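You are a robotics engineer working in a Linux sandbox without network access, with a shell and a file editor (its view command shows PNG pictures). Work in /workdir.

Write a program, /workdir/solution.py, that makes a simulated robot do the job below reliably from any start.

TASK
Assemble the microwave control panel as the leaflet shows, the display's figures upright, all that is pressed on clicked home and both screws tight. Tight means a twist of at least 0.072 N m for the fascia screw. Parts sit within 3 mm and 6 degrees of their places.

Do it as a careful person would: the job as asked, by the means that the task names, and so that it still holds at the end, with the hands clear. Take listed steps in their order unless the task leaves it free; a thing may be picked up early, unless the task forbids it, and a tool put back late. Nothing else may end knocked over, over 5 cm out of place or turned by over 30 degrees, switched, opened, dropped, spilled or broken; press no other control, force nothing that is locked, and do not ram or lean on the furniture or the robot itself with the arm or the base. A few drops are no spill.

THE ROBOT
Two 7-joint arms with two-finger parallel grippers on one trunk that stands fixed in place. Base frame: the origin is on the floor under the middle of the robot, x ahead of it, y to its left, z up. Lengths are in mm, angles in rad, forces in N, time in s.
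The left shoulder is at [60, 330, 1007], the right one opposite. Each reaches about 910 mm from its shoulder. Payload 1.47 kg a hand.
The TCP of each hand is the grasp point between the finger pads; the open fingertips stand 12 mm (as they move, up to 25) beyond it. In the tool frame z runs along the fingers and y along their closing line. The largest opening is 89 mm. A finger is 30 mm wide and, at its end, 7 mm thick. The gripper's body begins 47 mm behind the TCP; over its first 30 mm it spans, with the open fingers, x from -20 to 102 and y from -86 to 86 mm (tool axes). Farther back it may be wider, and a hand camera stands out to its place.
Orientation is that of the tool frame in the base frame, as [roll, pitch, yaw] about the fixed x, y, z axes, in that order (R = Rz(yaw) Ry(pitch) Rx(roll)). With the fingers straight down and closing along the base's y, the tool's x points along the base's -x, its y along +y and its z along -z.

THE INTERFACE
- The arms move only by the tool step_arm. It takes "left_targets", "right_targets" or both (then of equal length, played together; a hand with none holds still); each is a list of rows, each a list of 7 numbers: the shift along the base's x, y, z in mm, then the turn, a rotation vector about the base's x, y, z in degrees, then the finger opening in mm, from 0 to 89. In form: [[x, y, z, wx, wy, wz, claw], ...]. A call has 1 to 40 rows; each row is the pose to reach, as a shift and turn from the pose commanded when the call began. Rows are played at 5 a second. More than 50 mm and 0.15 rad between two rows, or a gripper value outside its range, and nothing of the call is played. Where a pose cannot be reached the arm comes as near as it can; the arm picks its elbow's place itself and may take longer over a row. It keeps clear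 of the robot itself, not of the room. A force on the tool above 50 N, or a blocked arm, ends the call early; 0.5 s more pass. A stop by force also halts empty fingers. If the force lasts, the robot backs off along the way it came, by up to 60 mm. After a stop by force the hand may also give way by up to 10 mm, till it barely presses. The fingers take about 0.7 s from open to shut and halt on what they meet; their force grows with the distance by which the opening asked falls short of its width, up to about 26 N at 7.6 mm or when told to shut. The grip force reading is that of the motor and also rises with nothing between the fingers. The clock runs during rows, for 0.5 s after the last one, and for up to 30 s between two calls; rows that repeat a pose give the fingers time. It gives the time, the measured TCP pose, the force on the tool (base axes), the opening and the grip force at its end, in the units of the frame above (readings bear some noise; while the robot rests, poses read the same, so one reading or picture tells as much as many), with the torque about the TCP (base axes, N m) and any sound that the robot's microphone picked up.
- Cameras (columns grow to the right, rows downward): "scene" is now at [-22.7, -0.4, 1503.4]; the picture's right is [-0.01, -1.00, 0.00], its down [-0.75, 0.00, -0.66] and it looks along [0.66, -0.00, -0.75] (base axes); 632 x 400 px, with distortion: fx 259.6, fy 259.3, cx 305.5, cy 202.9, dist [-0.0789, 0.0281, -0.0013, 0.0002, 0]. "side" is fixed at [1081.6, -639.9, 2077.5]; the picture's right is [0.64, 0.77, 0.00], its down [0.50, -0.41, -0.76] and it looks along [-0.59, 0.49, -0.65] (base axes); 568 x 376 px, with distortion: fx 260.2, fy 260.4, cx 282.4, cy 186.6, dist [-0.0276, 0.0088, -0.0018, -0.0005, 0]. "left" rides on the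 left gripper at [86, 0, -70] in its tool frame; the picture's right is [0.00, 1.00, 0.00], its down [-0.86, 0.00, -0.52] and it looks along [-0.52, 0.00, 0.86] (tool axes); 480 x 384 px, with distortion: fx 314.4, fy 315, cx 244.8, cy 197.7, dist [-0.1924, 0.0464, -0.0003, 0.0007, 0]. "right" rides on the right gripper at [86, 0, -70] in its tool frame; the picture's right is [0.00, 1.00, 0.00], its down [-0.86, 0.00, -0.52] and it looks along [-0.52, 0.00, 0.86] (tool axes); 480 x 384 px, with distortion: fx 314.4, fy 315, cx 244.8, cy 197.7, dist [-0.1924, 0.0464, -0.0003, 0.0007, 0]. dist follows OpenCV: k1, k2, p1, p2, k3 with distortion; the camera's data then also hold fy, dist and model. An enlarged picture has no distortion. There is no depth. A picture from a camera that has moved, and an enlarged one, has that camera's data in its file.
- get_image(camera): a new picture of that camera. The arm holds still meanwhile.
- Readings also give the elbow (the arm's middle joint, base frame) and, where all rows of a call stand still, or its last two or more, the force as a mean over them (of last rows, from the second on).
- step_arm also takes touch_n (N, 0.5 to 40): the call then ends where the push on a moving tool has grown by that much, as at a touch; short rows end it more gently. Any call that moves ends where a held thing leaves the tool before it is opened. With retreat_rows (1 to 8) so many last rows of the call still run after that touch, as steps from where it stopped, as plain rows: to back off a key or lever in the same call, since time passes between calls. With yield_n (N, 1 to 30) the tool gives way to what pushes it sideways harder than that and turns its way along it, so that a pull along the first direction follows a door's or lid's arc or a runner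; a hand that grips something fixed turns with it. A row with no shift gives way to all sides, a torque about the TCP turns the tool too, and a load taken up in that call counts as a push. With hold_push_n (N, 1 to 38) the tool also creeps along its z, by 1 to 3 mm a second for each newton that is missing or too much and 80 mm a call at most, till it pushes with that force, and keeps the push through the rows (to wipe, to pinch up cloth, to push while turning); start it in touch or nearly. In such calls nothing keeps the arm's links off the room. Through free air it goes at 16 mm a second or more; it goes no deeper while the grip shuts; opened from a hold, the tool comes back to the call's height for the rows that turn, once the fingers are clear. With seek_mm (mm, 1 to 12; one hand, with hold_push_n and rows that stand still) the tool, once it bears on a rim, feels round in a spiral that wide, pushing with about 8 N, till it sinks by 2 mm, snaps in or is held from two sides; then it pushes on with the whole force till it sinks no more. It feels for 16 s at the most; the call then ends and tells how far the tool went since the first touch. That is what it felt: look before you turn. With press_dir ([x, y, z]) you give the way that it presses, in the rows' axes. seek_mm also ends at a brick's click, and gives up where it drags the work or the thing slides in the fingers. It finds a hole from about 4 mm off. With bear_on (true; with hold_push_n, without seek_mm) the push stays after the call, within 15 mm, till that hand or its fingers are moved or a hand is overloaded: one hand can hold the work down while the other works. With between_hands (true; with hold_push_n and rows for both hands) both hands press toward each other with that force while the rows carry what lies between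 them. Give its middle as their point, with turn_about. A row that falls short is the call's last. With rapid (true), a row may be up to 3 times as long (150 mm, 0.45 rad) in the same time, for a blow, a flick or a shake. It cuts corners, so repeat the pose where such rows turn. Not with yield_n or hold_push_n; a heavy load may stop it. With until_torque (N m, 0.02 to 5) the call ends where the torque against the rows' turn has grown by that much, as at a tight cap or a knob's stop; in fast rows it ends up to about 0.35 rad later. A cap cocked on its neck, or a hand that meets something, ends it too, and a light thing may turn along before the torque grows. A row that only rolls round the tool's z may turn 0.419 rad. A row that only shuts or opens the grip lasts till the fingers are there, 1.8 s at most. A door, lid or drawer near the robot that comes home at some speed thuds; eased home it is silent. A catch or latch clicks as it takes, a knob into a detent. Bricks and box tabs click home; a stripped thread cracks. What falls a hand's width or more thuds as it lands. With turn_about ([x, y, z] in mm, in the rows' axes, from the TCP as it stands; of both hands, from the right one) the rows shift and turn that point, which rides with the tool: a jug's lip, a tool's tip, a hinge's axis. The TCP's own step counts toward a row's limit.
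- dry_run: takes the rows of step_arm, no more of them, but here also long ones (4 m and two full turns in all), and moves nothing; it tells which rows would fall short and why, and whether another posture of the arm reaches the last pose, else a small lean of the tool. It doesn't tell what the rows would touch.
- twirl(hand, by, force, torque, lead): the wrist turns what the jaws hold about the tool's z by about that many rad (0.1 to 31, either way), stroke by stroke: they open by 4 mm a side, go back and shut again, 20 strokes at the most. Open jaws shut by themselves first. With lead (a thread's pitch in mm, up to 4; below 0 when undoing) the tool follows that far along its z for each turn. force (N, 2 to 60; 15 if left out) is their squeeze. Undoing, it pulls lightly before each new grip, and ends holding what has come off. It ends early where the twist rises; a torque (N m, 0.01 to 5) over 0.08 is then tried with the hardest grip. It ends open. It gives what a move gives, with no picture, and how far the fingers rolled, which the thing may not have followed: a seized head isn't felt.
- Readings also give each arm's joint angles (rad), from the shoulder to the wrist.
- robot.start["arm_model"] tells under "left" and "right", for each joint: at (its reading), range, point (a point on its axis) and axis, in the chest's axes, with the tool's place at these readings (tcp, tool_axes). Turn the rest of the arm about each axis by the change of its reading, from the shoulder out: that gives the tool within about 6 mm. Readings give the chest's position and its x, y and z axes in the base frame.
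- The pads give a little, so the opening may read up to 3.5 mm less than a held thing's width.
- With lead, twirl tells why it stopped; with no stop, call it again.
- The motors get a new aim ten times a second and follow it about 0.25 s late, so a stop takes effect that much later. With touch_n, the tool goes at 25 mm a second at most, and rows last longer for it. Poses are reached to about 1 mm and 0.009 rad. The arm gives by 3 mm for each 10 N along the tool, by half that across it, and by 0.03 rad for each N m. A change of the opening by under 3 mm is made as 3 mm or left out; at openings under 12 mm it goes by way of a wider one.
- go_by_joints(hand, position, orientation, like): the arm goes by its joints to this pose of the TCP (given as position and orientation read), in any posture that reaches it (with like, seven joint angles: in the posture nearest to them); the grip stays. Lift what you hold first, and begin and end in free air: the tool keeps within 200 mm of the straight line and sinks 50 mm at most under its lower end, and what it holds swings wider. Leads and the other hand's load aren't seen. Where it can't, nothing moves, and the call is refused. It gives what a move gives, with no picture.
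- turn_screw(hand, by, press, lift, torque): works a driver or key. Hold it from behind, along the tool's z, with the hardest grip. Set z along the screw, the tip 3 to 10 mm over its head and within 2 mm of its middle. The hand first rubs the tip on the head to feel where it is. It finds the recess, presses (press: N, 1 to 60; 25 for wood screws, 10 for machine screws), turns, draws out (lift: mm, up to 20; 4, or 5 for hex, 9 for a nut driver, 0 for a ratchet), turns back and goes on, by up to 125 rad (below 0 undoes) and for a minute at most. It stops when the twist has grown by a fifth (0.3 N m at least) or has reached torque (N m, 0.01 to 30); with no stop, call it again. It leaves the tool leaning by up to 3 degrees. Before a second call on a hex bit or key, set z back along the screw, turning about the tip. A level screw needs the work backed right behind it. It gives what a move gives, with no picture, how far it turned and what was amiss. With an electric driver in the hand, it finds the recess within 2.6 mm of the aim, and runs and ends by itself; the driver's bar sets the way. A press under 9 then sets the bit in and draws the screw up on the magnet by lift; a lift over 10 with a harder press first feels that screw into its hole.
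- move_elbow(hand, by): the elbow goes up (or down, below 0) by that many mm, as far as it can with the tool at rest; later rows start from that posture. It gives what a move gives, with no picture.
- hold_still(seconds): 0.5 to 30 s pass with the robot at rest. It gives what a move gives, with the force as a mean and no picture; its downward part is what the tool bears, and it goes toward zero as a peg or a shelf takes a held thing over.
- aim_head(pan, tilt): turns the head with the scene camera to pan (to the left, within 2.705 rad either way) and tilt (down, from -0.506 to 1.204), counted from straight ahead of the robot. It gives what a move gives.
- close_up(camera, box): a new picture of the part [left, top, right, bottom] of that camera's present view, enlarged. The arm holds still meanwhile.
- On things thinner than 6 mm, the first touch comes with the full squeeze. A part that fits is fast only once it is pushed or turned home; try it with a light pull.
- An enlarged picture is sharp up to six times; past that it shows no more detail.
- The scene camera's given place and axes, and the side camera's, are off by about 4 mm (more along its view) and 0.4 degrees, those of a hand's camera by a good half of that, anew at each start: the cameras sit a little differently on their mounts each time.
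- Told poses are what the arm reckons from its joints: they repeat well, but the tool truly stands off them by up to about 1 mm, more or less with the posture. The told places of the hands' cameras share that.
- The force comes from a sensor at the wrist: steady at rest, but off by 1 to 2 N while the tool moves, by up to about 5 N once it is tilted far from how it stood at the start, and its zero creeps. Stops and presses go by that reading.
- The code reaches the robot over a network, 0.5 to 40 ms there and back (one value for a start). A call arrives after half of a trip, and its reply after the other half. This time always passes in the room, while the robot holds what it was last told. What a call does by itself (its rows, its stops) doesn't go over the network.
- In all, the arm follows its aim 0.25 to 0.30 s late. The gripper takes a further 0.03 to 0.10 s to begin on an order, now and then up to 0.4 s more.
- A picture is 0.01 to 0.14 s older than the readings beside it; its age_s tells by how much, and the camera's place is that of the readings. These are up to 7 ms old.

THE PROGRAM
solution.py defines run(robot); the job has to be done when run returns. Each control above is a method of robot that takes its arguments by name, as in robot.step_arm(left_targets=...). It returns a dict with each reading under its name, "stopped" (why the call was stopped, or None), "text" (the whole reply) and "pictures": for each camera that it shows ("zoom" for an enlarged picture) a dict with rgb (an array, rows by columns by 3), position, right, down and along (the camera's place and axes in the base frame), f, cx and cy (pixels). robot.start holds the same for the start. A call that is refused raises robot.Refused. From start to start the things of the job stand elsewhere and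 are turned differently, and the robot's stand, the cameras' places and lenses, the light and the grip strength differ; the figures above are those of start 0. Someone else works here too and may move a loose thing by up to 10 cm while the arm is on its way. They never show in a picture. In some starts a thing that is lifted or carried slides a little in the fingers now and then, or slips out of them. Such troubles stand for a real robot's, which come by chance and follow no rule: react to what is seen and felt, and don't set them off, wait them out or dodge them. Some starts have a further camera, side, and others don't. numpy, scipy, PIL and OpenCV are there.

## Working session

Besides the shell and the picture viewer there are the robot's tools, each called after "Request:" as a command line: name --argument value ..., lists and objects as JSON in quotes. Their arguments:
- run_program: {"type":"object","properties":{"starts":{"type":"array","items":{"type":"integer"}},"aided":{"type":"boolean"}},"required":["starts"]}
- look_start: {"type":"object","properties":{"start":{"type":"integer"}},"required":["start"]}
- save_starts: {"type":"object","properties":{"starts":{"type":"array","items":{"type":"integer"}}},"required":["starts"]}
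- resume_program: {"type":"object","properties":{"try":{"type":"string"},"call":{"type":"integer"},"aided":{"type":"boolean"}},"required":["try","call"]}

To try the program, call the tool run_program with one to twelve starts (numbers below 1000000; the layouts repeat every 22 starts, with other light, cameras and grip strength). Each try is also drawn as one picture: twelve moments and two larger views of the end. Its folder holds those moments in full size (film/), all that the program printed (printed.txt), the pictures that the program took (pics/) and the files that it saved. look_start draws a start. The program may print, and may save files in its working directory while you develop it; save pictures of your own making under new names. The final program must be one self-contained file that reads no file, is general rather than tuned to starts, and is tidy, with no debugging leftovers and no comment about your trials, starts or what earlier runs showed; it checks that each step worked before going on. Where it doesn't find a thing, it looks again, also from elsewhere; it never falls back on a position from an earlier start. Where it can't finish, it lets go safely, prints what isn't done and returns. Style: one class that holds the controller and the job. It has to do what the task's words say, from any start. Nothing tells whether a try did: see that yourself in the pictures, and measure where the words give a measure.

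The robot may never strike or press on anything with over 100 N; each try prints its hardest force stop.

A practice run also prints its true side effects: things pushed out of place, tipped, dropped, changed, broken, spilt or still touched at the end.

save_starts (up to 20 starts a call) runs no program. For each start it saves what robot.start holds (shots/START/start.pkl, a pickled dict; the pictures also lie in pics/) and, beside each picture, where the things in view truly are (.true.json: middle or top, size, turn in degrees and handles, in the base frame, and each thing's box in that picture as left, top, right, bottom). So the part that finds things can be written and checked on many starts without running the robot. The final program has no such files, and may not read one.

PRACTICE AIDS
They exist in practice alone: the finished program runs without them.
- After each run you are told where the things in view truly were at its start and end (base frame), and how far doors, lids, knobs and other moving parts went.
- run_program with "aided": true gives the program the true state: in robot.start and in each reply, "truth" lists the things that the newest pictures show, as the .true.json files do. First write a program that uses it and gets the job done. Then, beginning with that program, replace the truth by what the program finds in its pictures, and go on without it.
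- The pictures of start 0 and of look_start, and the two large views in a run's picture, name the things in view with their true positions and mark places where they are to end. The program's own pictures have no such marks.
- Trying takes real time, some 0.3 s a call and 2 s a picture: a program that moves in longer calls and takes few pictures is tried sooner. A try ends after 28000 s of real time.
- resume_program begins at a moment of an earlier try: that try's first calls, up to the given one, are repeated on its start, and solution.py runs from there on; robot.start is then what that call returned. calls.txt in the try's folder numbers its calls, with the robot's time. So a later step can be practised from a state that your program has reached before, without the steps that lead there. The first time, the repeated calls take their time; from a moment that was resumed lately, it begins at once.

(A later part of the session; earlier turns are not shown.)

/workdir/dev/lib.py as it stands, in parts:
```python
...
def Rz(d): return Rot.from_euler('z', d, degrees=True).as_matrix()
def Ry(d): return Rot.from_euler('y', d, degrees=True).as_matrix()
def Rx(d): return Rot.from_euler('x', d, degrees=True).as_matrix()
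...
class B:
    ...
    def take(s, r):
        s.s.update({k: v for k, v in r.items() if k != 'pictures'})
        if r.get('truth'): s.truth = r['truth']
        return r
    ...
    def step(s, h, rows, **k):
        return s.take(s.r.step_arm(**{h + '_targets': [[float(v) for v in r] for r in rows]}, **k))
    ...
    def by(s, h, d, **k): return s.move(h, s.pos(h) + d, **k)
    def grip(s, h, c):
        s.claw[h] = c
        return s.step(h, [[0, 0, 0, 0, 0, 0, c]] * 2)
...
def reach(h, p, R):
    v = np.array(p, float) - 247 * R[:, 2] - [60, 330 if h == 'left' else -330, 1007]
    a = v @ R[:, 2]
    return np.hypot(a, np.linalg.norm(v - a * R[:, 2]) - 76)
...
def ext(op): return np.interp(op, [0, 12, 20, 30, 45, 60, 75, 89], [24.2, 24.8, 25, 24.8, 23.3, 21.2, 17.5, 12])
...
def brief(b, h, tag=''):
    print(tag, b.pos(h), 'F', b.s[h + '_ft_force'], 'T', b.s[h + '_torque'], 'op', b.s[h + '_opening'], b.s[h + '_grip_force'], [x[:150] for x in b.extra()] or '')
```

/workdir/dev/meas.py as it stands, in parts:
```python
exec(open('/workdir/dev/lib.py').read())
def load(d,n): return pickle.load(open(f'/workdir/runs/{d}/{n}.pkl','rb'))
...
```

View /tmp/m.png

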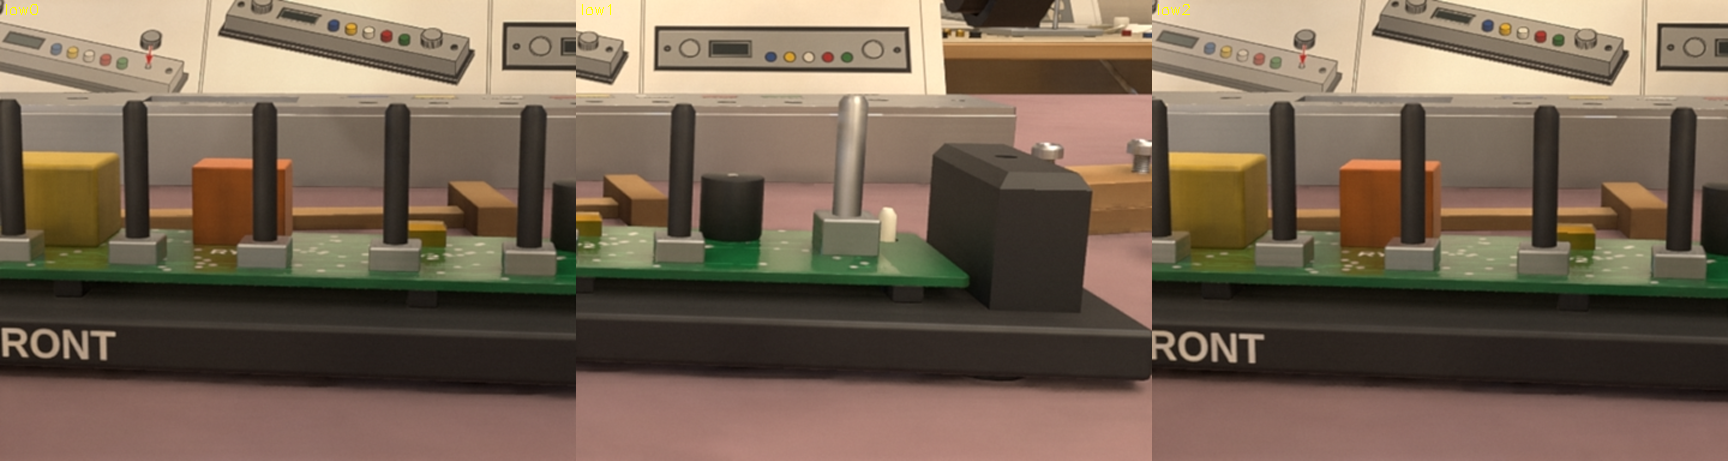

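```bash
cd /workdir; grep -n get_image runs/010_start2/calls.txt | tr '\n' ';'
python3 - <<'EOF'
s=open('dev/lib.py').read()
s=s.replace("        if r.get('truth')","        if 'heard' in r: print('   HEARD', r['heard'], r.get('t'))\n        if r.get('truth')")
open('dev/lib.py','w').write(s)
EOF
cat > dev/e9.py <<'EOF'
def run(robot):
    b = B(robot); h = 'left'
    b.by(h, [0, 0, -22], v=2, touch_n=3); brief(b, h, 'touch')
    for f in (6, 10, 14, 18, 22, 26, 30, 34):
        b.step(h, [[0, 0, 0, 0, 0, 0, 0]] * 6, hold_push_n=f, yield_n=1); brief(b, h, f)
    b.grip(h, 26); brief(b, h, 'open')
    b.by(h, [0, 0, 60]); brief(b, h, 'up')
EOF
cat dev/lib.py dev/e9.py > solution.py
```

```text
10:10 17.4 s get_image;17:17 23.0 s get_image;33:33 41.0 s get_image;37:37 46.3 s get_image;58:58 65.4 s get_image;69:69 77.0 s get_image;75:75 83.0 s get_image;96:96 101.5 s get_image;105:105 113.5 s get_image;109:109 119.7 s get_image;130:130 139.1 s get_image;
```

Request:
resume_program --try "010_start2" --call 75 --aided true

```text
start 2: the program ran to its end; ended at 103 s after 11 calls; force stops 0; side effects: none; picture: runs/012_start2/film.png
truly, at the start (base frame, mm): panel housing middle [600.0, 32.0, 759.0], turned -97.0 degrees; panel circuit board middle [718.0, 21.0, 768.0], turned -87.0 degrees; panel fascia middle [824.0, -54.0, 755.0], turned -93.0 degrees; display module middle [612.0, 343.0, 751.0], turned -100.0 degrees; plug-in relay middle [732.0, 205.0, 748.0], turned -79.0 degrees; plug-in relay middle [568.0, 387.0, 748.0], turned -124.0 degrees; buzzer middle [678.0, 403.0, 747.0], turned -108.0 degrees; blue panel button middle [549.0, -196.0, 746.0], turned -95.0 degrees; yellow panel button middle [611.0, -200.0, 746.0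], turned -116.0 degrees; white panel button middle [664.0, -299.0, 746.0], turned -104.0 degrees; red panel button middle [653.0, -212.0, 746.0], turned -93.0 degrees; green panel button middle [592.0, -274.0, 746.0], turned -109.0 degrees; panel knob middle [676.0, 345.0, 748.0], turned -118.0 degrees; panel knob middle [744.0, 299.0, 748.0], turned -100.0 degrees; fascia screw middle [704.0, -194.0, 757.0], turned -75.0 degrees; fascia screw middle [713.0, -229.0, 757.0], turned -75.0 degrees
truly, at the end (base frame, mm): panel housing middle [599.0, 33.0, 759.0], turned -97.0 degrees; panel circuit board middle [596.0, 35.0, 778.0], turned -99.0 degrees; panel fascia middle [824.0, -54.0, 755.0], turned -93.0 degrees; display module middle [606.0, 104.0, 772.0], turned -98.0 degrees; plug-in relay middle [732.0, 205.0, 748.0], turned -79.0 degrees; plug-in relay middle [603.0, 3.0, 772.0], turned -99.0 degrees; blue panel button middle [549.0, -196.0, 746.0], turned -95.0 degrees; yellow panel button middle [611.0, -200.0, 746.0], turned -116.0 degrees; white panel button middle [664.0, -299.0, 746.0], turned -104.0 degrees; red panel button middle [653.0, -212.0, 746.0], turned -93.0 degrees; green panel button middle [592.0, -274.0, 746.0], turned -109.0 degrees; panel knob middle [676.0, 345.0, 748.0], turned -118.0 degrees; panel knob middle [744.0, 299.0, 748.0], turned -100.0 degrees; fascia screw middle [704.0, -194.0, 757.0], turned -75.0 degrees; fascia screw middle [713.0, -229.0, 757.0], turned -75.0 degrees; board rest middle [718.0, 21.0, 745.0], turned -87.0 degrees
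touch [610.   -0.1 790.8] F [0.1, 0.2, 0.7] T [-0.07, 0.01, 0.0] op 20.0 27.6 ["stopped in row 10 (left hand): the force on the tool changed by as much as was asked; the commanded pose now lies on the row's line, as far along as t"]
6 [609.9  -0.1 790.7] F [0.0, 0.1, 5.3] T [-0.06, 0.04, 0.0] op 20.0 28.0 
10 [609.9   0.  790.7] F [0.1, -0.5, 8.8] T [-0.03, 0.02, 0.0] op 20.0 27.9 
14 [609.9  -0.1 790.6] F [-0.3, 0.1, 12.6] T [0.04, 0.06, 0.0] op 20.0 28.0 
18 [609.9   0.  790.5] F [-0.9, 0.0, 17.3] T [0.05, 0.03, 0.01] op 20.0 27.7 
   HEARD snap 94.3
22 [609.8   0.3 789.6] F [-0.9, -0.3, 20.9] T [0.08, 0.04, 0.0] op 20.0 28.2 ['heard: snap']
26 [609.7   0.3 789.6] F [-0.3, 0.4, 25.4] T [0.15, 0.1, -0.02] op 20.0 27.7 
30 [609.6   0.4 789.5] F [-0.4, -1.0, 28.0] T [0.14, 0.06, 0.01] op 20.0 28.1 
34 [609.5   0.4 789.3] F [0.2, 0.2, 32.6] T [0.09, 0.03, -0.01] op 20.0 27.9 
open [608.8   0.6 789.1] F [-0.1, 0.1, 0.0] T [-0.01, -0.03, 0.0] op 26.0 0.0 
up [599.2   6.  820.6] F [-0.2, 0.2, -0.3] T [-0.02, -0.03, 0.0] op 26.0 0.0
```

```bash
cd /workdir; cat > dev/e9.py <<'EOF'
def run(robot):
    b = B(robot); h = 'left'; Z = [[0, 0, 0, 0, 0, 0, 0]]
    b.by(h, [0, 0, -22], v=2, touch_n=3); brief(b, h, 'touch')
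    b.step(h, Z * 15, hold_push_n=28, yield_n=1); brief(b, h, 28)
    b.take(robot.hold_still(seconds=1)); brief(b, h, 'still')
    b.step(h, Z * 2); brief(b, h, 'zero')
    b.step(h, Z * 2); brief(b, h, 'zero')
    b.step(h, Z * 12, hold_push_n=2, yield_n=1); brief(b, h, 2)
    b.step(h, Z * 2); brief(b, h, 'zero')
    b.grip(h, 26); brief(b, h, 'open')
    for i in range(3): b.by(h, [0, 0, 2]); brief(b, h, 'up')
    b.by(h, [0, 0, 54]); brief(b, h, 'up')
EOF
cat dev/lib.py dev/e9.py > solution.py
```

```text
(no output)
```

Request:
resume_program --try "010_start2" --call 75 --aided true

```text
start 2: the program ran to its end; ended at 101 s after 12 calls; force stops 0; side effects: none; picture: runs/013_start2/film.png
truly, at the start (base frame, mm): panel housing middle [600.0, 32.0, 759.0], turned -97.0 degrees; panel circuit board middle [718.0, 21.0, 768.0], turned -87.0 degrees; panel fascia middle [824.0, -54.0, 755.0], turned -93.0 degrees; display module middle [612.0, 343.0, 751.0], turned -100.0 degrees; plug-in relay middle [732.0, 205.0, 748.0], turned -79.0 degrees; plug-in relay middle [568.0, 387.0, 748.0], turned -124.0 degrees; buzzer middle [678.0, 403.0, 747.0], turned -108.0 degrees; blue panel button middle [549.0, -196.0, 746.0], turned -95.0 degrees; yellow panel button middle [611.0, -200.0, 746.0], turned -116.0 degrees; white panel button middle [664.0, -299.0, 746.0], turned -104.0 degrees; red panel button middle [653.0, -212.0, 746.0], turned -93.0 degrees; green panel button middle [592.0, -274.0, 746.0], turned -109.0 degrees; panel knob middle [676.0, 345.0, 748.0], turned -118.0 degrees; panel knob middle [744.0, 299.0, 748.0], turned -100.0 degrees; fascia screw middle [704.0, -194.0, 757.0], turned -75.0 degrees;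 fascia screw middle [713.0, -229.0, 757.0], turned -75.0 degrees
truly, at the end (base frame, mm): panel housing middle [600.0, 33.0, 759.0], turned -97.0 degrees; panel circuit board middle [599.0, 33.0, 774.0], turned -97.0 degrees; panel fascia middle [824.0, -54.0, 755.0], turned -93.0 degrees; display module middle [608.0, 102.0, 769.0], turned -97.0 degrees; plug-in relay middle [732.0, 205.0, 748.0], turned -79.0 degrees; plug-in relay middle [607.0, 2.0, 767.0], turned -97.0 degrees; blue panel button middle [549.0, -196.0, 746.0], turned -95.0 degrees; yellow panel button middle [611.0, -200.0, 746.0], turned -116.0 degrees; white panel button middle [664.0, -299.0, 746.0], turned -104.0 degrees; red panel button middle [653.0, -212.0, 746.0], turned -93.0 degrees; green panel button middle [592.0, -274.0, 746.0], turned -109.0 degrees; panel knob middle [676.0, 345.0, 748.0], turned -118.0 degrees; panel knob middle [744.0, 299.0, 748.0], turned -100.0 degrees; fascia screw middle [704.0, -194.0, 757.0], turned -75.0 degrees; fascia screw middle [713.0, -229.0, 757.0], turned -75.0 degrees; board rest middle [718.0, 21.0, 745.0], turned -87.0 degrees
touch [609.8   0.1 790.8] F [0.1, 0.2, 0.7] T [-0.07, 0.01, 0.0] op 20.0 27.4 ["stopped in row 10 (left hand): the force on the tool changed by as much as was asked; the commanded pose now lies on the row's line, as far along as t"]
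   HEARD snap 89.1
28 [609.9  -0.  789.3] F [0.2, -0.4, 28.3] T [0.01, 0.1, 0.0] op 20.0 27.9 ['heard: snap']
still [609.9  -0.  789.3] F [0.3, -0.7, 28.5] T [0.04, 0.09, 0.0] op 20.0 27.7 
zero [609.9  -0.  789.3] F [0.4, -0.5, 28.4] T [0.02, 0.11, 0.0] op 20.0 27.3 
zero [609.9  -0.  789.3] F [0.1, -0.5, 28.4] T [0.01, 0.06, 0.0] op 20.0 28.2 
2 [608.4   0.7 789.6] F [-0.1, -0.2, 2.8] T [0.01, 0.06, 0.0] op 20.0 27.5 
zero [608.4   0.7 789.5] F [0.4, 0.1, 2.8] T [-0.03, 0.12, -0.01] op 20.0 28.0 
open [608.3   0.6 788.6] F [-0.4, 0.1, 0.5] T [-0.01, -0.06, 0.0] op 26.0 0.2 
up [608.6   0.4 791. ] F [-0.4, -0.2, 0.3] T [0.03, -0.07, 0.0] op 26.0 0.0 
up [608.4   0.6 793.1] F [-0.3, 0.1, 0.2] T [0.0, -0.05, 0.0] op 26.0 0.1 
up [608.2   0.6 795.1] F [0.1, -0.2, 0.4] T [0.03, 0.01, -0.01] op 26.0 0.0 
up [607.6   1.2 848.8] F [0.1, -0.1, -0.2] T [0.03, 0.0, 0.0] op 26.0 0.1
```

```bash
cd /workdir; cat > /tmp/a.py <<'EOF'
exec(open('dev/lib.py').read())
def fgrasp(C,yaw,h,phi,th,u=0):
    sg=1 if h=='left' else -1
    Rl=Rx(th)@Ry(-sg*phi)@Rz(-90*sg)@G
    h1=1.5+7*np.sin(np.radians(th)); c=np.array([0,np.cos(np.radians(th)),np.sin(np.radians(th))])
    w=56*c[1]+(29.5-h1)*c[2]
    corner=np.array([u,-28,h1])+c*w/2
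    tcp=corner+15*Rl[:,0]-ext(w)*Rl[:,2]
    return np.array(C)+Rz(yaw)@tcp, Rz(yaw)@Rl
F=[(818,6,-93),(822,78,-94),(824,-54,-93),(832,-16,-86),(830,46,-89),(837,-9,-98),(826,84,-94),(811,82,-89),(830,-18,-86),(845,0,-90)]
for x,y,yaw in F:
    out=[]
    for phi in (0,30,45,55,65):
        r=[]
        for h in('left','right'):
            for th in np.arange(0,40,.5):
                p,R=fgrasp([x,y,741.5],yaw,h,phi,th)
                if max(reach(h,p,R),reach(h,p+[0,0,20],R))<643: break
            r.append(th)
        out.append(f'{phi}: {r[0]}/{r[1]}')
    print(x,y,yaw,out)
print(fgrasp([822,78,741.5],-90,'left',45,15))
import json,glob
for s in range(11):
    for f in glob.glob(f'shots/{s}/pics/*.true.json'):
        for t in json.load(open(f))['things']:
            if 'leaf' in t['name'] or 'rest' in t['name']: print(s,t)
import pickle,glob
for f in glob.glob('runs/005_start2/v*.pkl')[:200]:
    for t in pickle.load(open(f,'rb'))['truth']:
        if t['name'] in('leaflet','board rest','fascia screw block','purple screwdriver') and t['name'] not in out: print(t); out.append(t['name'])
EOF
python3 /tmp/a.py
```

```text
818 6 -93 ['0: 29.0/33.0', '30: 20.5/19.5', '45: 22.0/18.0', '55: 26.0/20.0', '65: 35.0/25.5']
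822 78 -94 ['0: 21.5/39.5', '30: 17.0/30.5', '45: 20.0/28.5', '55: 25.0/30.5', '65: 35.0/37.0']
824 -54 -93 ['0: 39.5/26.0', '30: 29.5/16.0', '45: 30.5/15.5', '55: 35.0/18.0', '65: 39.5/24.0']
832 -16 -86 ['0: 39.5/31.0', '30: 25.0/24.5', '45: 23.5/27.0', '55: 26.0/32.0', '65: 32.5/39.5']
830 46 -89 ['0: 28.0/39.5', '30: 19.0/29.5', '45: 20.0/30.0', '55: 23.5/34.5', '65: 31.0/39.5']
837 -9 -98 ['0: 35.0/39.0', '30: 30.0/22.0', '45: 34.0/20.0', '55: 39.5/21.0', '65: 39.5/26.0']
826 84 -94 ['0: 22.0/39.5', '30: 18.0/33.5', '45: 21.0/31.5', '55: 26.0/33.5', '65: 37.0/39.5']
811 82 -89 ['0: 19.5/39.5', '30: 11.5/28.5', '45: 11.5/28.0', '55: 14.0/31.0', '65: 20.5/39.5']
830 -18 -86 ['0: 39.5/30.5', '30: 24.5/23.5', '45: 23.0/26.0', '55: 25.5/31.0', '65: 32.0/39.5']
845 0 -90 ['0: 39.0/39.0', '30: 28.5/28.5', '45: 30.0/30.0', '55: 34.5/34.5', '65: 39.5/39.5']
(array([816.81,  82.23, 777.27]), array([[-0.18, -0.97,  0.18],
       [-0.71, -0.  , -0.71],
       [ 0.68, -0.26, -0.68]]))
```

```bash
cd /workdir; ls; ls dev runs shots; cat dev/lib.py
```

```text
dev
pics
runs
shots
solution.py
start0
dev:
bundle.py
e1.py
e2.py
e3.py
e4.py
e5.py
e6.py
e7.py
e8.py
e9.py
lib.py
meas.py
mont.py
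vis.py

runs:
001_start0
003_start0
004_start0
005_start0
005_start2
006_start2
007_start2
008_start2
009_start2
010_start2
011_start2
012_start2
013_start2

shots:
0
1
10
2
3
4
5
6
7
8
9
import numpy as np, cv2, pickle, time
from scipy.spatial.transform import Rotation as Rot
np.set_printoptions(precision=2, suppress=True, linewidth=160)
DOWN = np.diag([-1., 1., -1.])
def Rz(d): return Rot.from_euler('z', d, degrees=True).as_matrix()
def Ry(d): return Rot.from_euler('y', d, degrees=True).as_matrix()
def Rx(d): return Rot.from_euler('x', d, degrees=True).as_matrix()
def down(yaw=0, tilt=0): return Rz(yaw) @ Ry(tilt) @ DOWN
class B:
    def __init__(s, robot):
        s.r = robot; s.s = dict(robot.start); s.claw = {h: (89 if s.s[h+'_opening'] > 85 else 0 if s.s[h+'_grip_force'] > 8 else s.s[h+'_opening']) for h in ('left','right')}; s.shots = {}
        s.truth = {}
        s.take(robot.start)
    def take(s, r):
        s.s.update({k: v for k, v in r.items() if k != 'pictures'})
        if 'heard' in r: print('   HEARD', r['heard'], r.get('t'))
        if r.get('truth'): s.truth = r['truth']
        return r
    def T(s, name): return [t for t in s.truth if name in t['name']]
    def pos(s, h): return np.array(s.s[h + '_position'], float)
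    def rot(s, h): return Rot.from_euler('xyz', s.s[h + '_orientation']).as_matrix()
    def step(s, h, rows, **k):
        return s.take(s.r.step_arm(**{h + '_targets': [[float(v) for v in r] for r in rows]}, **k))
    def move(s, h, p=None, R=None, claw=None, v=45, w=8, **k):
        d = np.zeros(3) if p is None else np.array(p, float) - s.pos(h)
        rv = np.zeros(3) if R is None else Rot.from_matrix(R @ s.rot(h).T).as_rotvec(degrees=True)
        if claw is not None: s.claw[h] = claw
        n = int(max(1, np.ceil(np.linalg.norm(d) / v), np.ceil(np.linalg.norm(rv) / w)))
        return s.step(h, [[*(d * i / n), *(rv * i / n), s.claw[h]] for i in range(1, n + 1)], **k)
    def by(s, h, d, **k): return s.move(h, s.pos(h) + d, **k)
    def grip(s, h, c):
        s.claw[h] = c
        return s.step(h, [[0, 0, 0, 0, 0, 0, c]] * 2)
    def shot(s, name, h, box=None):
        r = s.r.get_image(camera=h) if box is None else s.r.close_up(camera=h, box=[float(b) for b in box])
        s.take(r)
        p = dict(r['pictures'][h if box is None else 'zoom'])
        if h in ('left','right'): p['tcp'] = s.pos(h); p['R'] = s.rot(h); p['q'] = s.s[h + '_joint angles']
        p['truth'] = r.get('truth'); p['hand'] = h; p['box'] = box
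        cv2.imwrite(name + '.png', p['rgb'][:, :, ::-1])
        pickle.dump(p, open(name + '.pkl', 'wb'))
        return p
    def zoom_at(s, name, h, P, k):
        c = s.rot(h).T @ (np.array(P, float) - s.pos(h)) - [86, 0, -70]
        z = c @ [-0.5165, 0, 0.8563]; x = c[1] / z; y = c @ [-0.8563, 0, -0.5165] / z
        r2 = x * x + y * y; d = 1 - 0.1924 * r2 + 0.0464 * r2 * r2
        u, v = 244.8 + 314.4 * x * d, 197.7 + 315 * y * d
        w, hh = 240 / k, 192 / k
        u = np.clip(u, w, 480 - w); v = np.clip(v, hh, 384 - hh)
        return s.shot(name, h, [u - w, v - hh, u + w, v + hh])
    def aim(s, h, P, dist, yaw=0, tilt=0, **k):
        R = down(yaw, tilt)
        cam = np.array(P, float) - R @ np.array([-0.5165, 0, 0.8563]) * dist
        return s.move(h, cam - R @ np.array([86, 0, -70.]), R, **k)
    def rep(s, h, tag=''):
        print(tag, 't', s.s['t'], s.pos(h), np.degrees(Rot.from_matrix(s.rot(h) @ DOWN).as_rotvec()), 'F', s.s[h + '_ft_force'], 'T', s.s[h + '_torque'], 'op', s.s[h + '_opening'], s.s[h + '_grip_force'], 'stop', s.s['stopped'])
    def extra(s):
        return [l for l in s.s['text'].split('\n') if not l.startswith(('left_', 'right_', 'chest', 't:', 'head')) and 'joints allow' not in l]
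class Arm:
    def __init__(s, start, h):
        m = start['arm_model'][h]
        C = np.array(start['chest axes'], float).T; c = np.array(start['chest position'], float)
        s.at = np.array(m['at']); s.lim = np.array(m['range'])
        s.pt = np.array(m['point']) @ C.T + c; s.ax = np.array(m['axis']) @ C.T
        s.ax /= np.linalg.norm(s.ax, axis=1)[:, None]
        s.tcp = C @ m['tcp'] + c; s.R0 = Rot.from_matrix(C @ np.array(m['tool_axes']).T).as_matrix()
    def fk(s, q):
        R = np.eye(3); t = np.zeros(3); P = []; A = []
        for i in range(7):
            a = R @ s.ax[i]; p = R @ s.pt[i] + t
            P.append(p); A.append(a)
            Q = cv2.Rodrigues(a * (q[i] - s.at[i]))[0]
            R = Q @ R; t = Q @ (t - p) + p
        return R @ s.tcp + t, R @ s.R0, np.array(P), np.array(A)
    def ik(s, p, R, q, margin=0.12, n=60):
        q = np.array(q, float)
        for _ in range(n):
            x, Rx_, P, A = s.fk(q)
            e = np.r_[p - x, 200 * cv2.Rodrigues(R @ Rx_.T)[0].ravel()]
            if np.linalg.norm(e) < 0.1: break
            J = np.vstack([np.cross(A, x - P).T, 200 * A.T])
            dq = J.T @ np.linalg.solve(J @ J.T + 25 * np.eye(6), e)
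            q = np.clip(q + dq * min(1, 0.3 / np.abs(dq).max()), s.lim[:, 0] + margin, s.lim[:, 1] - margin)
        return q, np.linalg.norm(e)
def pose(yaw, tilt=0, az=0): return Rz(az) @ Ry(-tilt) @ Rz(yaw - az) @ DOWN
def reach(h, p, R):
    v = np.array(p, float) - 247 * R[:, 2] - [60, 330 if h == 'left' else -330, 1007]
    a = v @ R[:, 2]
    return np.hypot(a, np.linalg.norm(v - a * R[:, 2]) - 76)
def joints(b, h, p, R):
    if not hasattr(b, 'arm'): b.arm = {k: Arm(b.r.start, k) for k in ('left', 'right')}
    a = b.arm[h]; sg = -1 if h == 'left' else 1
    az = np.arctan2(p[1] + sg * 330, p[0] - 60)
    best = None
    for j7 in (0, -1.5, 1.5, -2.8, 2.8):
        q, e = a.ik(np.array(p, float), R, [sg * az, 0.5, 0, 1.5, 0, 1.0, j7])
        c = e + abs(q[2]) + abs(q[4]) * 0.5
        if best is None or c < best[0]: best = (c, q, e)
    try:
        b.take(b.r.go_by_joints(hand=h, position=[float(v) for v in p], orientation=[float(v) for v in Rot.from_matrix(R).as_euler('xyz')], like=[float(v) for v in best[1]]))
    except b.r.Refused as e:
        print('refused', e, best)
def campose(P, dist, R):
    cam = np.array(P, float) - R @ np.array([-0.5165, 0, 0.8563]) * dist
    return cam - R @ np.array([86, 0, -70.])
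def view(b, h, P, dist, R):
    p = campose(P, dist, R)
    r = reach(h, p, R)
    if r > 645: print('far', h, P, r)
    b.move(h, p, R)
    if np.linalg.norm(b.pos(h) - p) > 3: print('short', h, p, b.pos(h), b.extra())
def split(R):
    z = R[:, 2]; ax = np.cross([0, 0, -1.], z); s = np.linalg.norm(ax)
    lean = ax / s * np.degrees(np.arctan2(s, -z[2])) if s > 1e-9 else np.zeros(3)
    Q = Rot.from_rotvec(-lean, degrees=True).as_matrix() @ R @ DOWN
    return np.degrees(np.arctan2(Q[1, 0], Q[0, 0])), lean
def unwrap(h, p, yaw):
    az = np.degrees(np.arctan2(p[1] - (330 if h == 'left' else -330), p[0] - 60))
    return az + (yaw - az) % 360
def glide(b, h, p, R=None, claw=None, v=45, **k):
    p = np.array(p, float); p0, R0 = b.pos(h), b.rot(h)
    if R is None: R = R0
    if claw is not None: b.claw[h] = claw
    (y0, l0), (y1, l1) = split(R0), split(R)
    y0, y1 = unwrap(h, p0, y0), unwrap(h, p, y1)
    n = int(max(1, np.ceil(np.linalg.norm(p - p0) / v), np.ceil((abs(y1 - y0) + np.linalg.norm(l1 - l0)) / 8)))
    way = [(p0 + (p - p0) * t, Rot.from_rotvec(l0 + (l1 - l0) * t, degrees=True).as_matrix() @ Rz(y0 + (y1 - y0) * t) @ DOWN) for t in np.arange(1, n + 1) / n]
    for i in range(0, n, 20):
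        p0, R0 = b.pos(h), b.rot(h)
        r = b.step(h, [[*(q - p0), *Rot.from_matrix(Q @ R0.T).as_rotvec(degrees=True), b.claw[h]] for q, Q in way[i:i + 20]], **k)
        if r['stopped']: break
    return r
def settle(b, h, p, R, n=4, tol=0.15, log=False):
    for i in range(n):
        e = np.array(p) - b.pos(h); a = Rot.from_matrix(R @ b.rot(h).T).as_rotvec(degrees=True)
        if log: print('   settle', e, a)
        if np.abs(e).max() < tol and np.abs(a).max() < 0.1: return
        b.move(h, p, R)
G = np.array([[0, 1, 0], [1, 0, 0], [0, 0, -1.]])
def ext(op): return np.interp(op, [0, 12, 20, 30, 45, 60, 75, 89], [24.2, 24.8, 25, 24.8, 23.3, 21.2, 17.5, 12])
def tool(P, yaw, tip, op, tilt=0, turn=0):
    R = Rz(yaw) @ Rz(turn) @ Rx(tilt) @ G
    return np.array(P, float) + Rz(yaw) @ np.array(tip, float) - ext(op) * R[:, 2], R
def fine(b, h, p, R, n=4):
    for i in range(n):
        e = np.array(p) - b.pos(h); a = Rot.from_matrix(R @ b.rot(h).T).as_rotvec(degrees=True)
        d, w = np.where(abs(e) > 0.55, np.round(e), 0), np.where(abs(a) > 0.3, np.round(a * 2) / 2, 0)
        if not d.any() and not w.any(): break
        b.step(h, [[*d, *w, b.claw[h]]])
    return np.r_[e, a]
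def brief(b, h, tag=''):
    print(tag, b.pos(h), 'F', b.s[h + '_ft_force'], 'T', b.s[h + '_torque'], 'op', b.s[h + '_opening'], b.s[h + '_grip_force'], [x[:150] for x in b.extra()] or '')
```

```bash
cd /workdir; cat dev/vis.py; cat dev/e7.py; cat dev/mont.py
```

```text
import numpy as np, cv2
from scipy.spatial.transform import Rotation as Rot
def line(a, b, n):
    a, b = np.array(a, float), np.array(b, float)
    t = (np.arange(n)[:, None] + 1.0) / (n + 1)
    return np.hstack([a + (b - a) * t, np.tile((b - a) / np.linalg.norm(b - a), (n, 1))])
def rect(u, v, a, b, z, na, nb):
    c = [(u - a, v - b, z), (u + a, v - b, z), (u + a, v + b, z), (u - a, v + b, z)]
    return np.vstack([line(c[i], c[(i + 1) % 4], (na, nb)[i % 2]) for i in range(4)])
def uprights(u, v, a, b, z0, z1, n):
    return np.vstack([line((u + i * a, v + j * b, z0), (u + i * a, v + j * b, z1), n) for i in (-1, 1) for j in (-1, 1)])
def ring(u, v, r, z, n=16):
    t = np.arange(n) * 2 * np.pi / n; c, s = np.cos(t), np.sin(t)
    return np.stack([u + r * c, v + r * s, z + 0 * t, -s, c, 0 * t], 1)
def flanks(u, v, r, z0, z1, eye, n=6):
    d = np.array([eye[0] - u, eye[1] - v]); L = max(np.linalg.norm(d), r * 1.01)
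    a, b = np.arctan2(d[1], d[0]), np.arccos(r / L)
    return np.vstack([line((u + r * np.cos(t), v + r * np.sin(t), z0), (u + r * np.cos(t), v + r * np.sin(t), z1), n) for t in (a - b, a + b)])
def hidden(P, eye, solids, give=0.12):
    out = np.zeros(len(P), bool); D = eye - P; D[np.abs(D) < 1e-9] = 1e-9
    for u, v, a, b, z0, z1 in solids:
        lo, hi = np.array([u - a, v - (b or a), z0]) + give, np.array([u + a, v + (b or a), z1]) - give
        t0, t1 = (lo - P) / D, (hi - P) / D
        near, far = np.minimum(t0, t1).max(1), np.maximum(t0, t1).min(1)
        if not b:
            q = P[:, :2] - (u, v); A = (D[:, :2] ** 2).sum(1); Bq = (q * D[:, :2]).sum(1)
            disc = Bq * Bq - A * ((q * q).sum(1) - (a - give) ** 2); root = np.sqrt(np.maximum(disc, 0))
            near, far = np.maximum(near, (-Bq - root) / A), np.minimum(far, (-Bq + root) / A)
        out |= (far > np.maximum(near, 0)) & (near < 1)
    return out
def project(cam, P):
    c = (P - cam['C']) @ cam['A'].T
    return c[:, :2] / c[:, 2:] * cam['f'] + (cam['cx'], cam['cy'])
def probe(img, uv, nrm, w, blur):
    step = max(0.5, w / 12); k = int(np.ceil(w / step)) + 2; s = np.arange(-k, k + 1) * step
    tan = nrm[:, ::-1] * (1, -1); prof = 0
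    for o in (-2, 0, 2):
        g = ((uv + o * tan)[:, None] + s[:, None] * nrm[:, None]).astype(np.float32)
        prof = prof + cv2.remap(img, g[..., 0], g[..., 1], cv2.INTER_LINEAR, borderMode=cv2.BORDER_REPLICATE) / 3
    g = np.linalg.norm(prof[:, 2:] - prof[:, :-2], axis=2) / (2 * step); s = s[1:-1]
    peak = (g[:, 1:-1] >= g[:, :-2]) & (g[:, 1:-1] > g[:, 2:])
    i = np.argmax(g[:, 1:-1] * peak * np.exp(-0.7 * (s[1:-1] / w) ** 2), 1) + 1; r = np.arange(len(i))
    a, b, c = g[r, i - 1], g[r, i], g[r, i + 1]
    return s[i] + step * 0.5 * (a - c) / np.minimum(a - 2 * b + c, -1e-9), b * peak[r, i - 1]
def run(robot):
    b = B(robot); h = 'left'
    H, hy = np.array([600.83, 32.08, 741.5]), -97.11
    def carry(name, P, yaw, tip, op, tilt, Q, qy, gap):
        p, R = tool(P, yaw, tip, op, tilt); q, S = tool(Q, qy, tip, op, tilt)
        print(name, 'reach', reach(h, p + [0, 0, 60], R), reach(h, q + [0, 0, 60], S), 'goal z', q[2])
        joints(b, h, p + [0, 0, 70], R); b.grip(h, op + gap); b.move(h, p + [0, 0, 25], R); print(fine(b, h, p + [0, 0, 25], R))
        b.by(h, [0, 0, -25], v=5, touch_n=4); brief(b, h, 'down')
        b.grip(h, 0); brief(b, h, 'grip')
        b.by(h, [0, 0, 60], v=15); brief(b, h, 'up')
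        b.shot(name + '_held', h)
        glide(b, h, q + [0, 0, 60], S); b.move(h, q + [0, 0, 20], S, v=15); print(fine(b, h, q + [0, 0, 20], S))
        b.shot(name + '_hover', h)
        return q
    def press(name, n):
        b.by(h, [0, 0, -22], v=2, touch_n=3); brief(b, h, 'touch')
        for i in range(n):
            b.step(h, [[0, 0, -1, 0, 0, 0, 0]]); print('   ', b.pos(h)[2], b.s[h + '_ft_force'], b.extra() or '')
            if b.s[h + '_ft_force'][2] > 32: break
    joints(b, 'right', campose([600, -100, 765], 380, pose(90, 20, 70)), pose(90, 20, 70))
    B0 = H + [0, 0, 14]
    carry('board', [718.55, 21.13, 751.5], -86.73, [-11.2, 12, 7], 26, 10, B0, hy, 6)
    b.zoom_at('board_side0', 'right', H + Rz(hy) @ [138, 14, 25], 6)
    press('board', 3)
    b.zoom_at('board_side1', 'right', H + Rz(hy) @ [138, 14, 25], 6)
    b.grip(h, 32); b.by(h, [0, 0, 60])
    b.zoom_at('board_side2', 'right', H + Rz(hy) @ [138, 14, 25], 6)
    for name, P, yaw, tip, op, at in [('display', [613.46, 342.96, 741.5], -99.89, [0, 0, 6], 56, [-70, 0]), ('relay', [568.79, 387.28, 741.5], -123.69, [0, 2, 4], 20, [30.8, 11]),
                                      ('buzzer', [679.31, 401.93, 741.5], -90, [0, 2, 3], 14, [103.2, 12])]:
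        carry(name, P, yaw, tip, op, 0 if name != 'buzzer' else 8, B0 + Rz(hy) @ [*at, 1.6], hy, 10)
        press(name, 16)
        b.by(h, [0, 0, -1]); b.grip(h, op + 6); b.by(h, [0, 0, 60]); b.shot(name + '_done', h)
import sys, cv2, numpy as np
def mont(files, cols, out='/tmp/m.png', scale=1.0, rot=True):
    ims=[]
    for f in files:
        im=cv2.imread(f) if isinstance(f,str) else f
        if rot: im=im[::-1,::-1].copy()
        if scale!=1: im=cv2.resize(im,None,fx=scale,fy=scale,interpolation=cv2.INTER_AREA if scale<1 else cv2.INTER_CUBIC)
        if isinstance(f,str): cv2.putText(im,f.split('/')[-1][:-4],(4,14),0,0.5,(0,255,255),1)
        ims.append(im)
    H=max(i.shape[0] for i in ims); W=max(i.shape[1] for i in ims)
    rows=(len(ims)+cols-1)//cols
    M=np.zeros((rows*H,cols*W,3),np.uint8)
    for k,im in enumerate(ims):
        M[k//cols*H:k//cols*H+im.shape[0],k%cols*W:k%cols*W+im.shape[1]]=im
    cv2.imwrite(out,M)
if __name__=='__main__':
    d=sys.argv[1]; cols=int(sys.argv[2]); sc=float(sys.argv[3])
    mont([f'{d}/{n}.png' for n in sys.argv[4:]],cols,scale=abs(sc),rot=sc>0)
```

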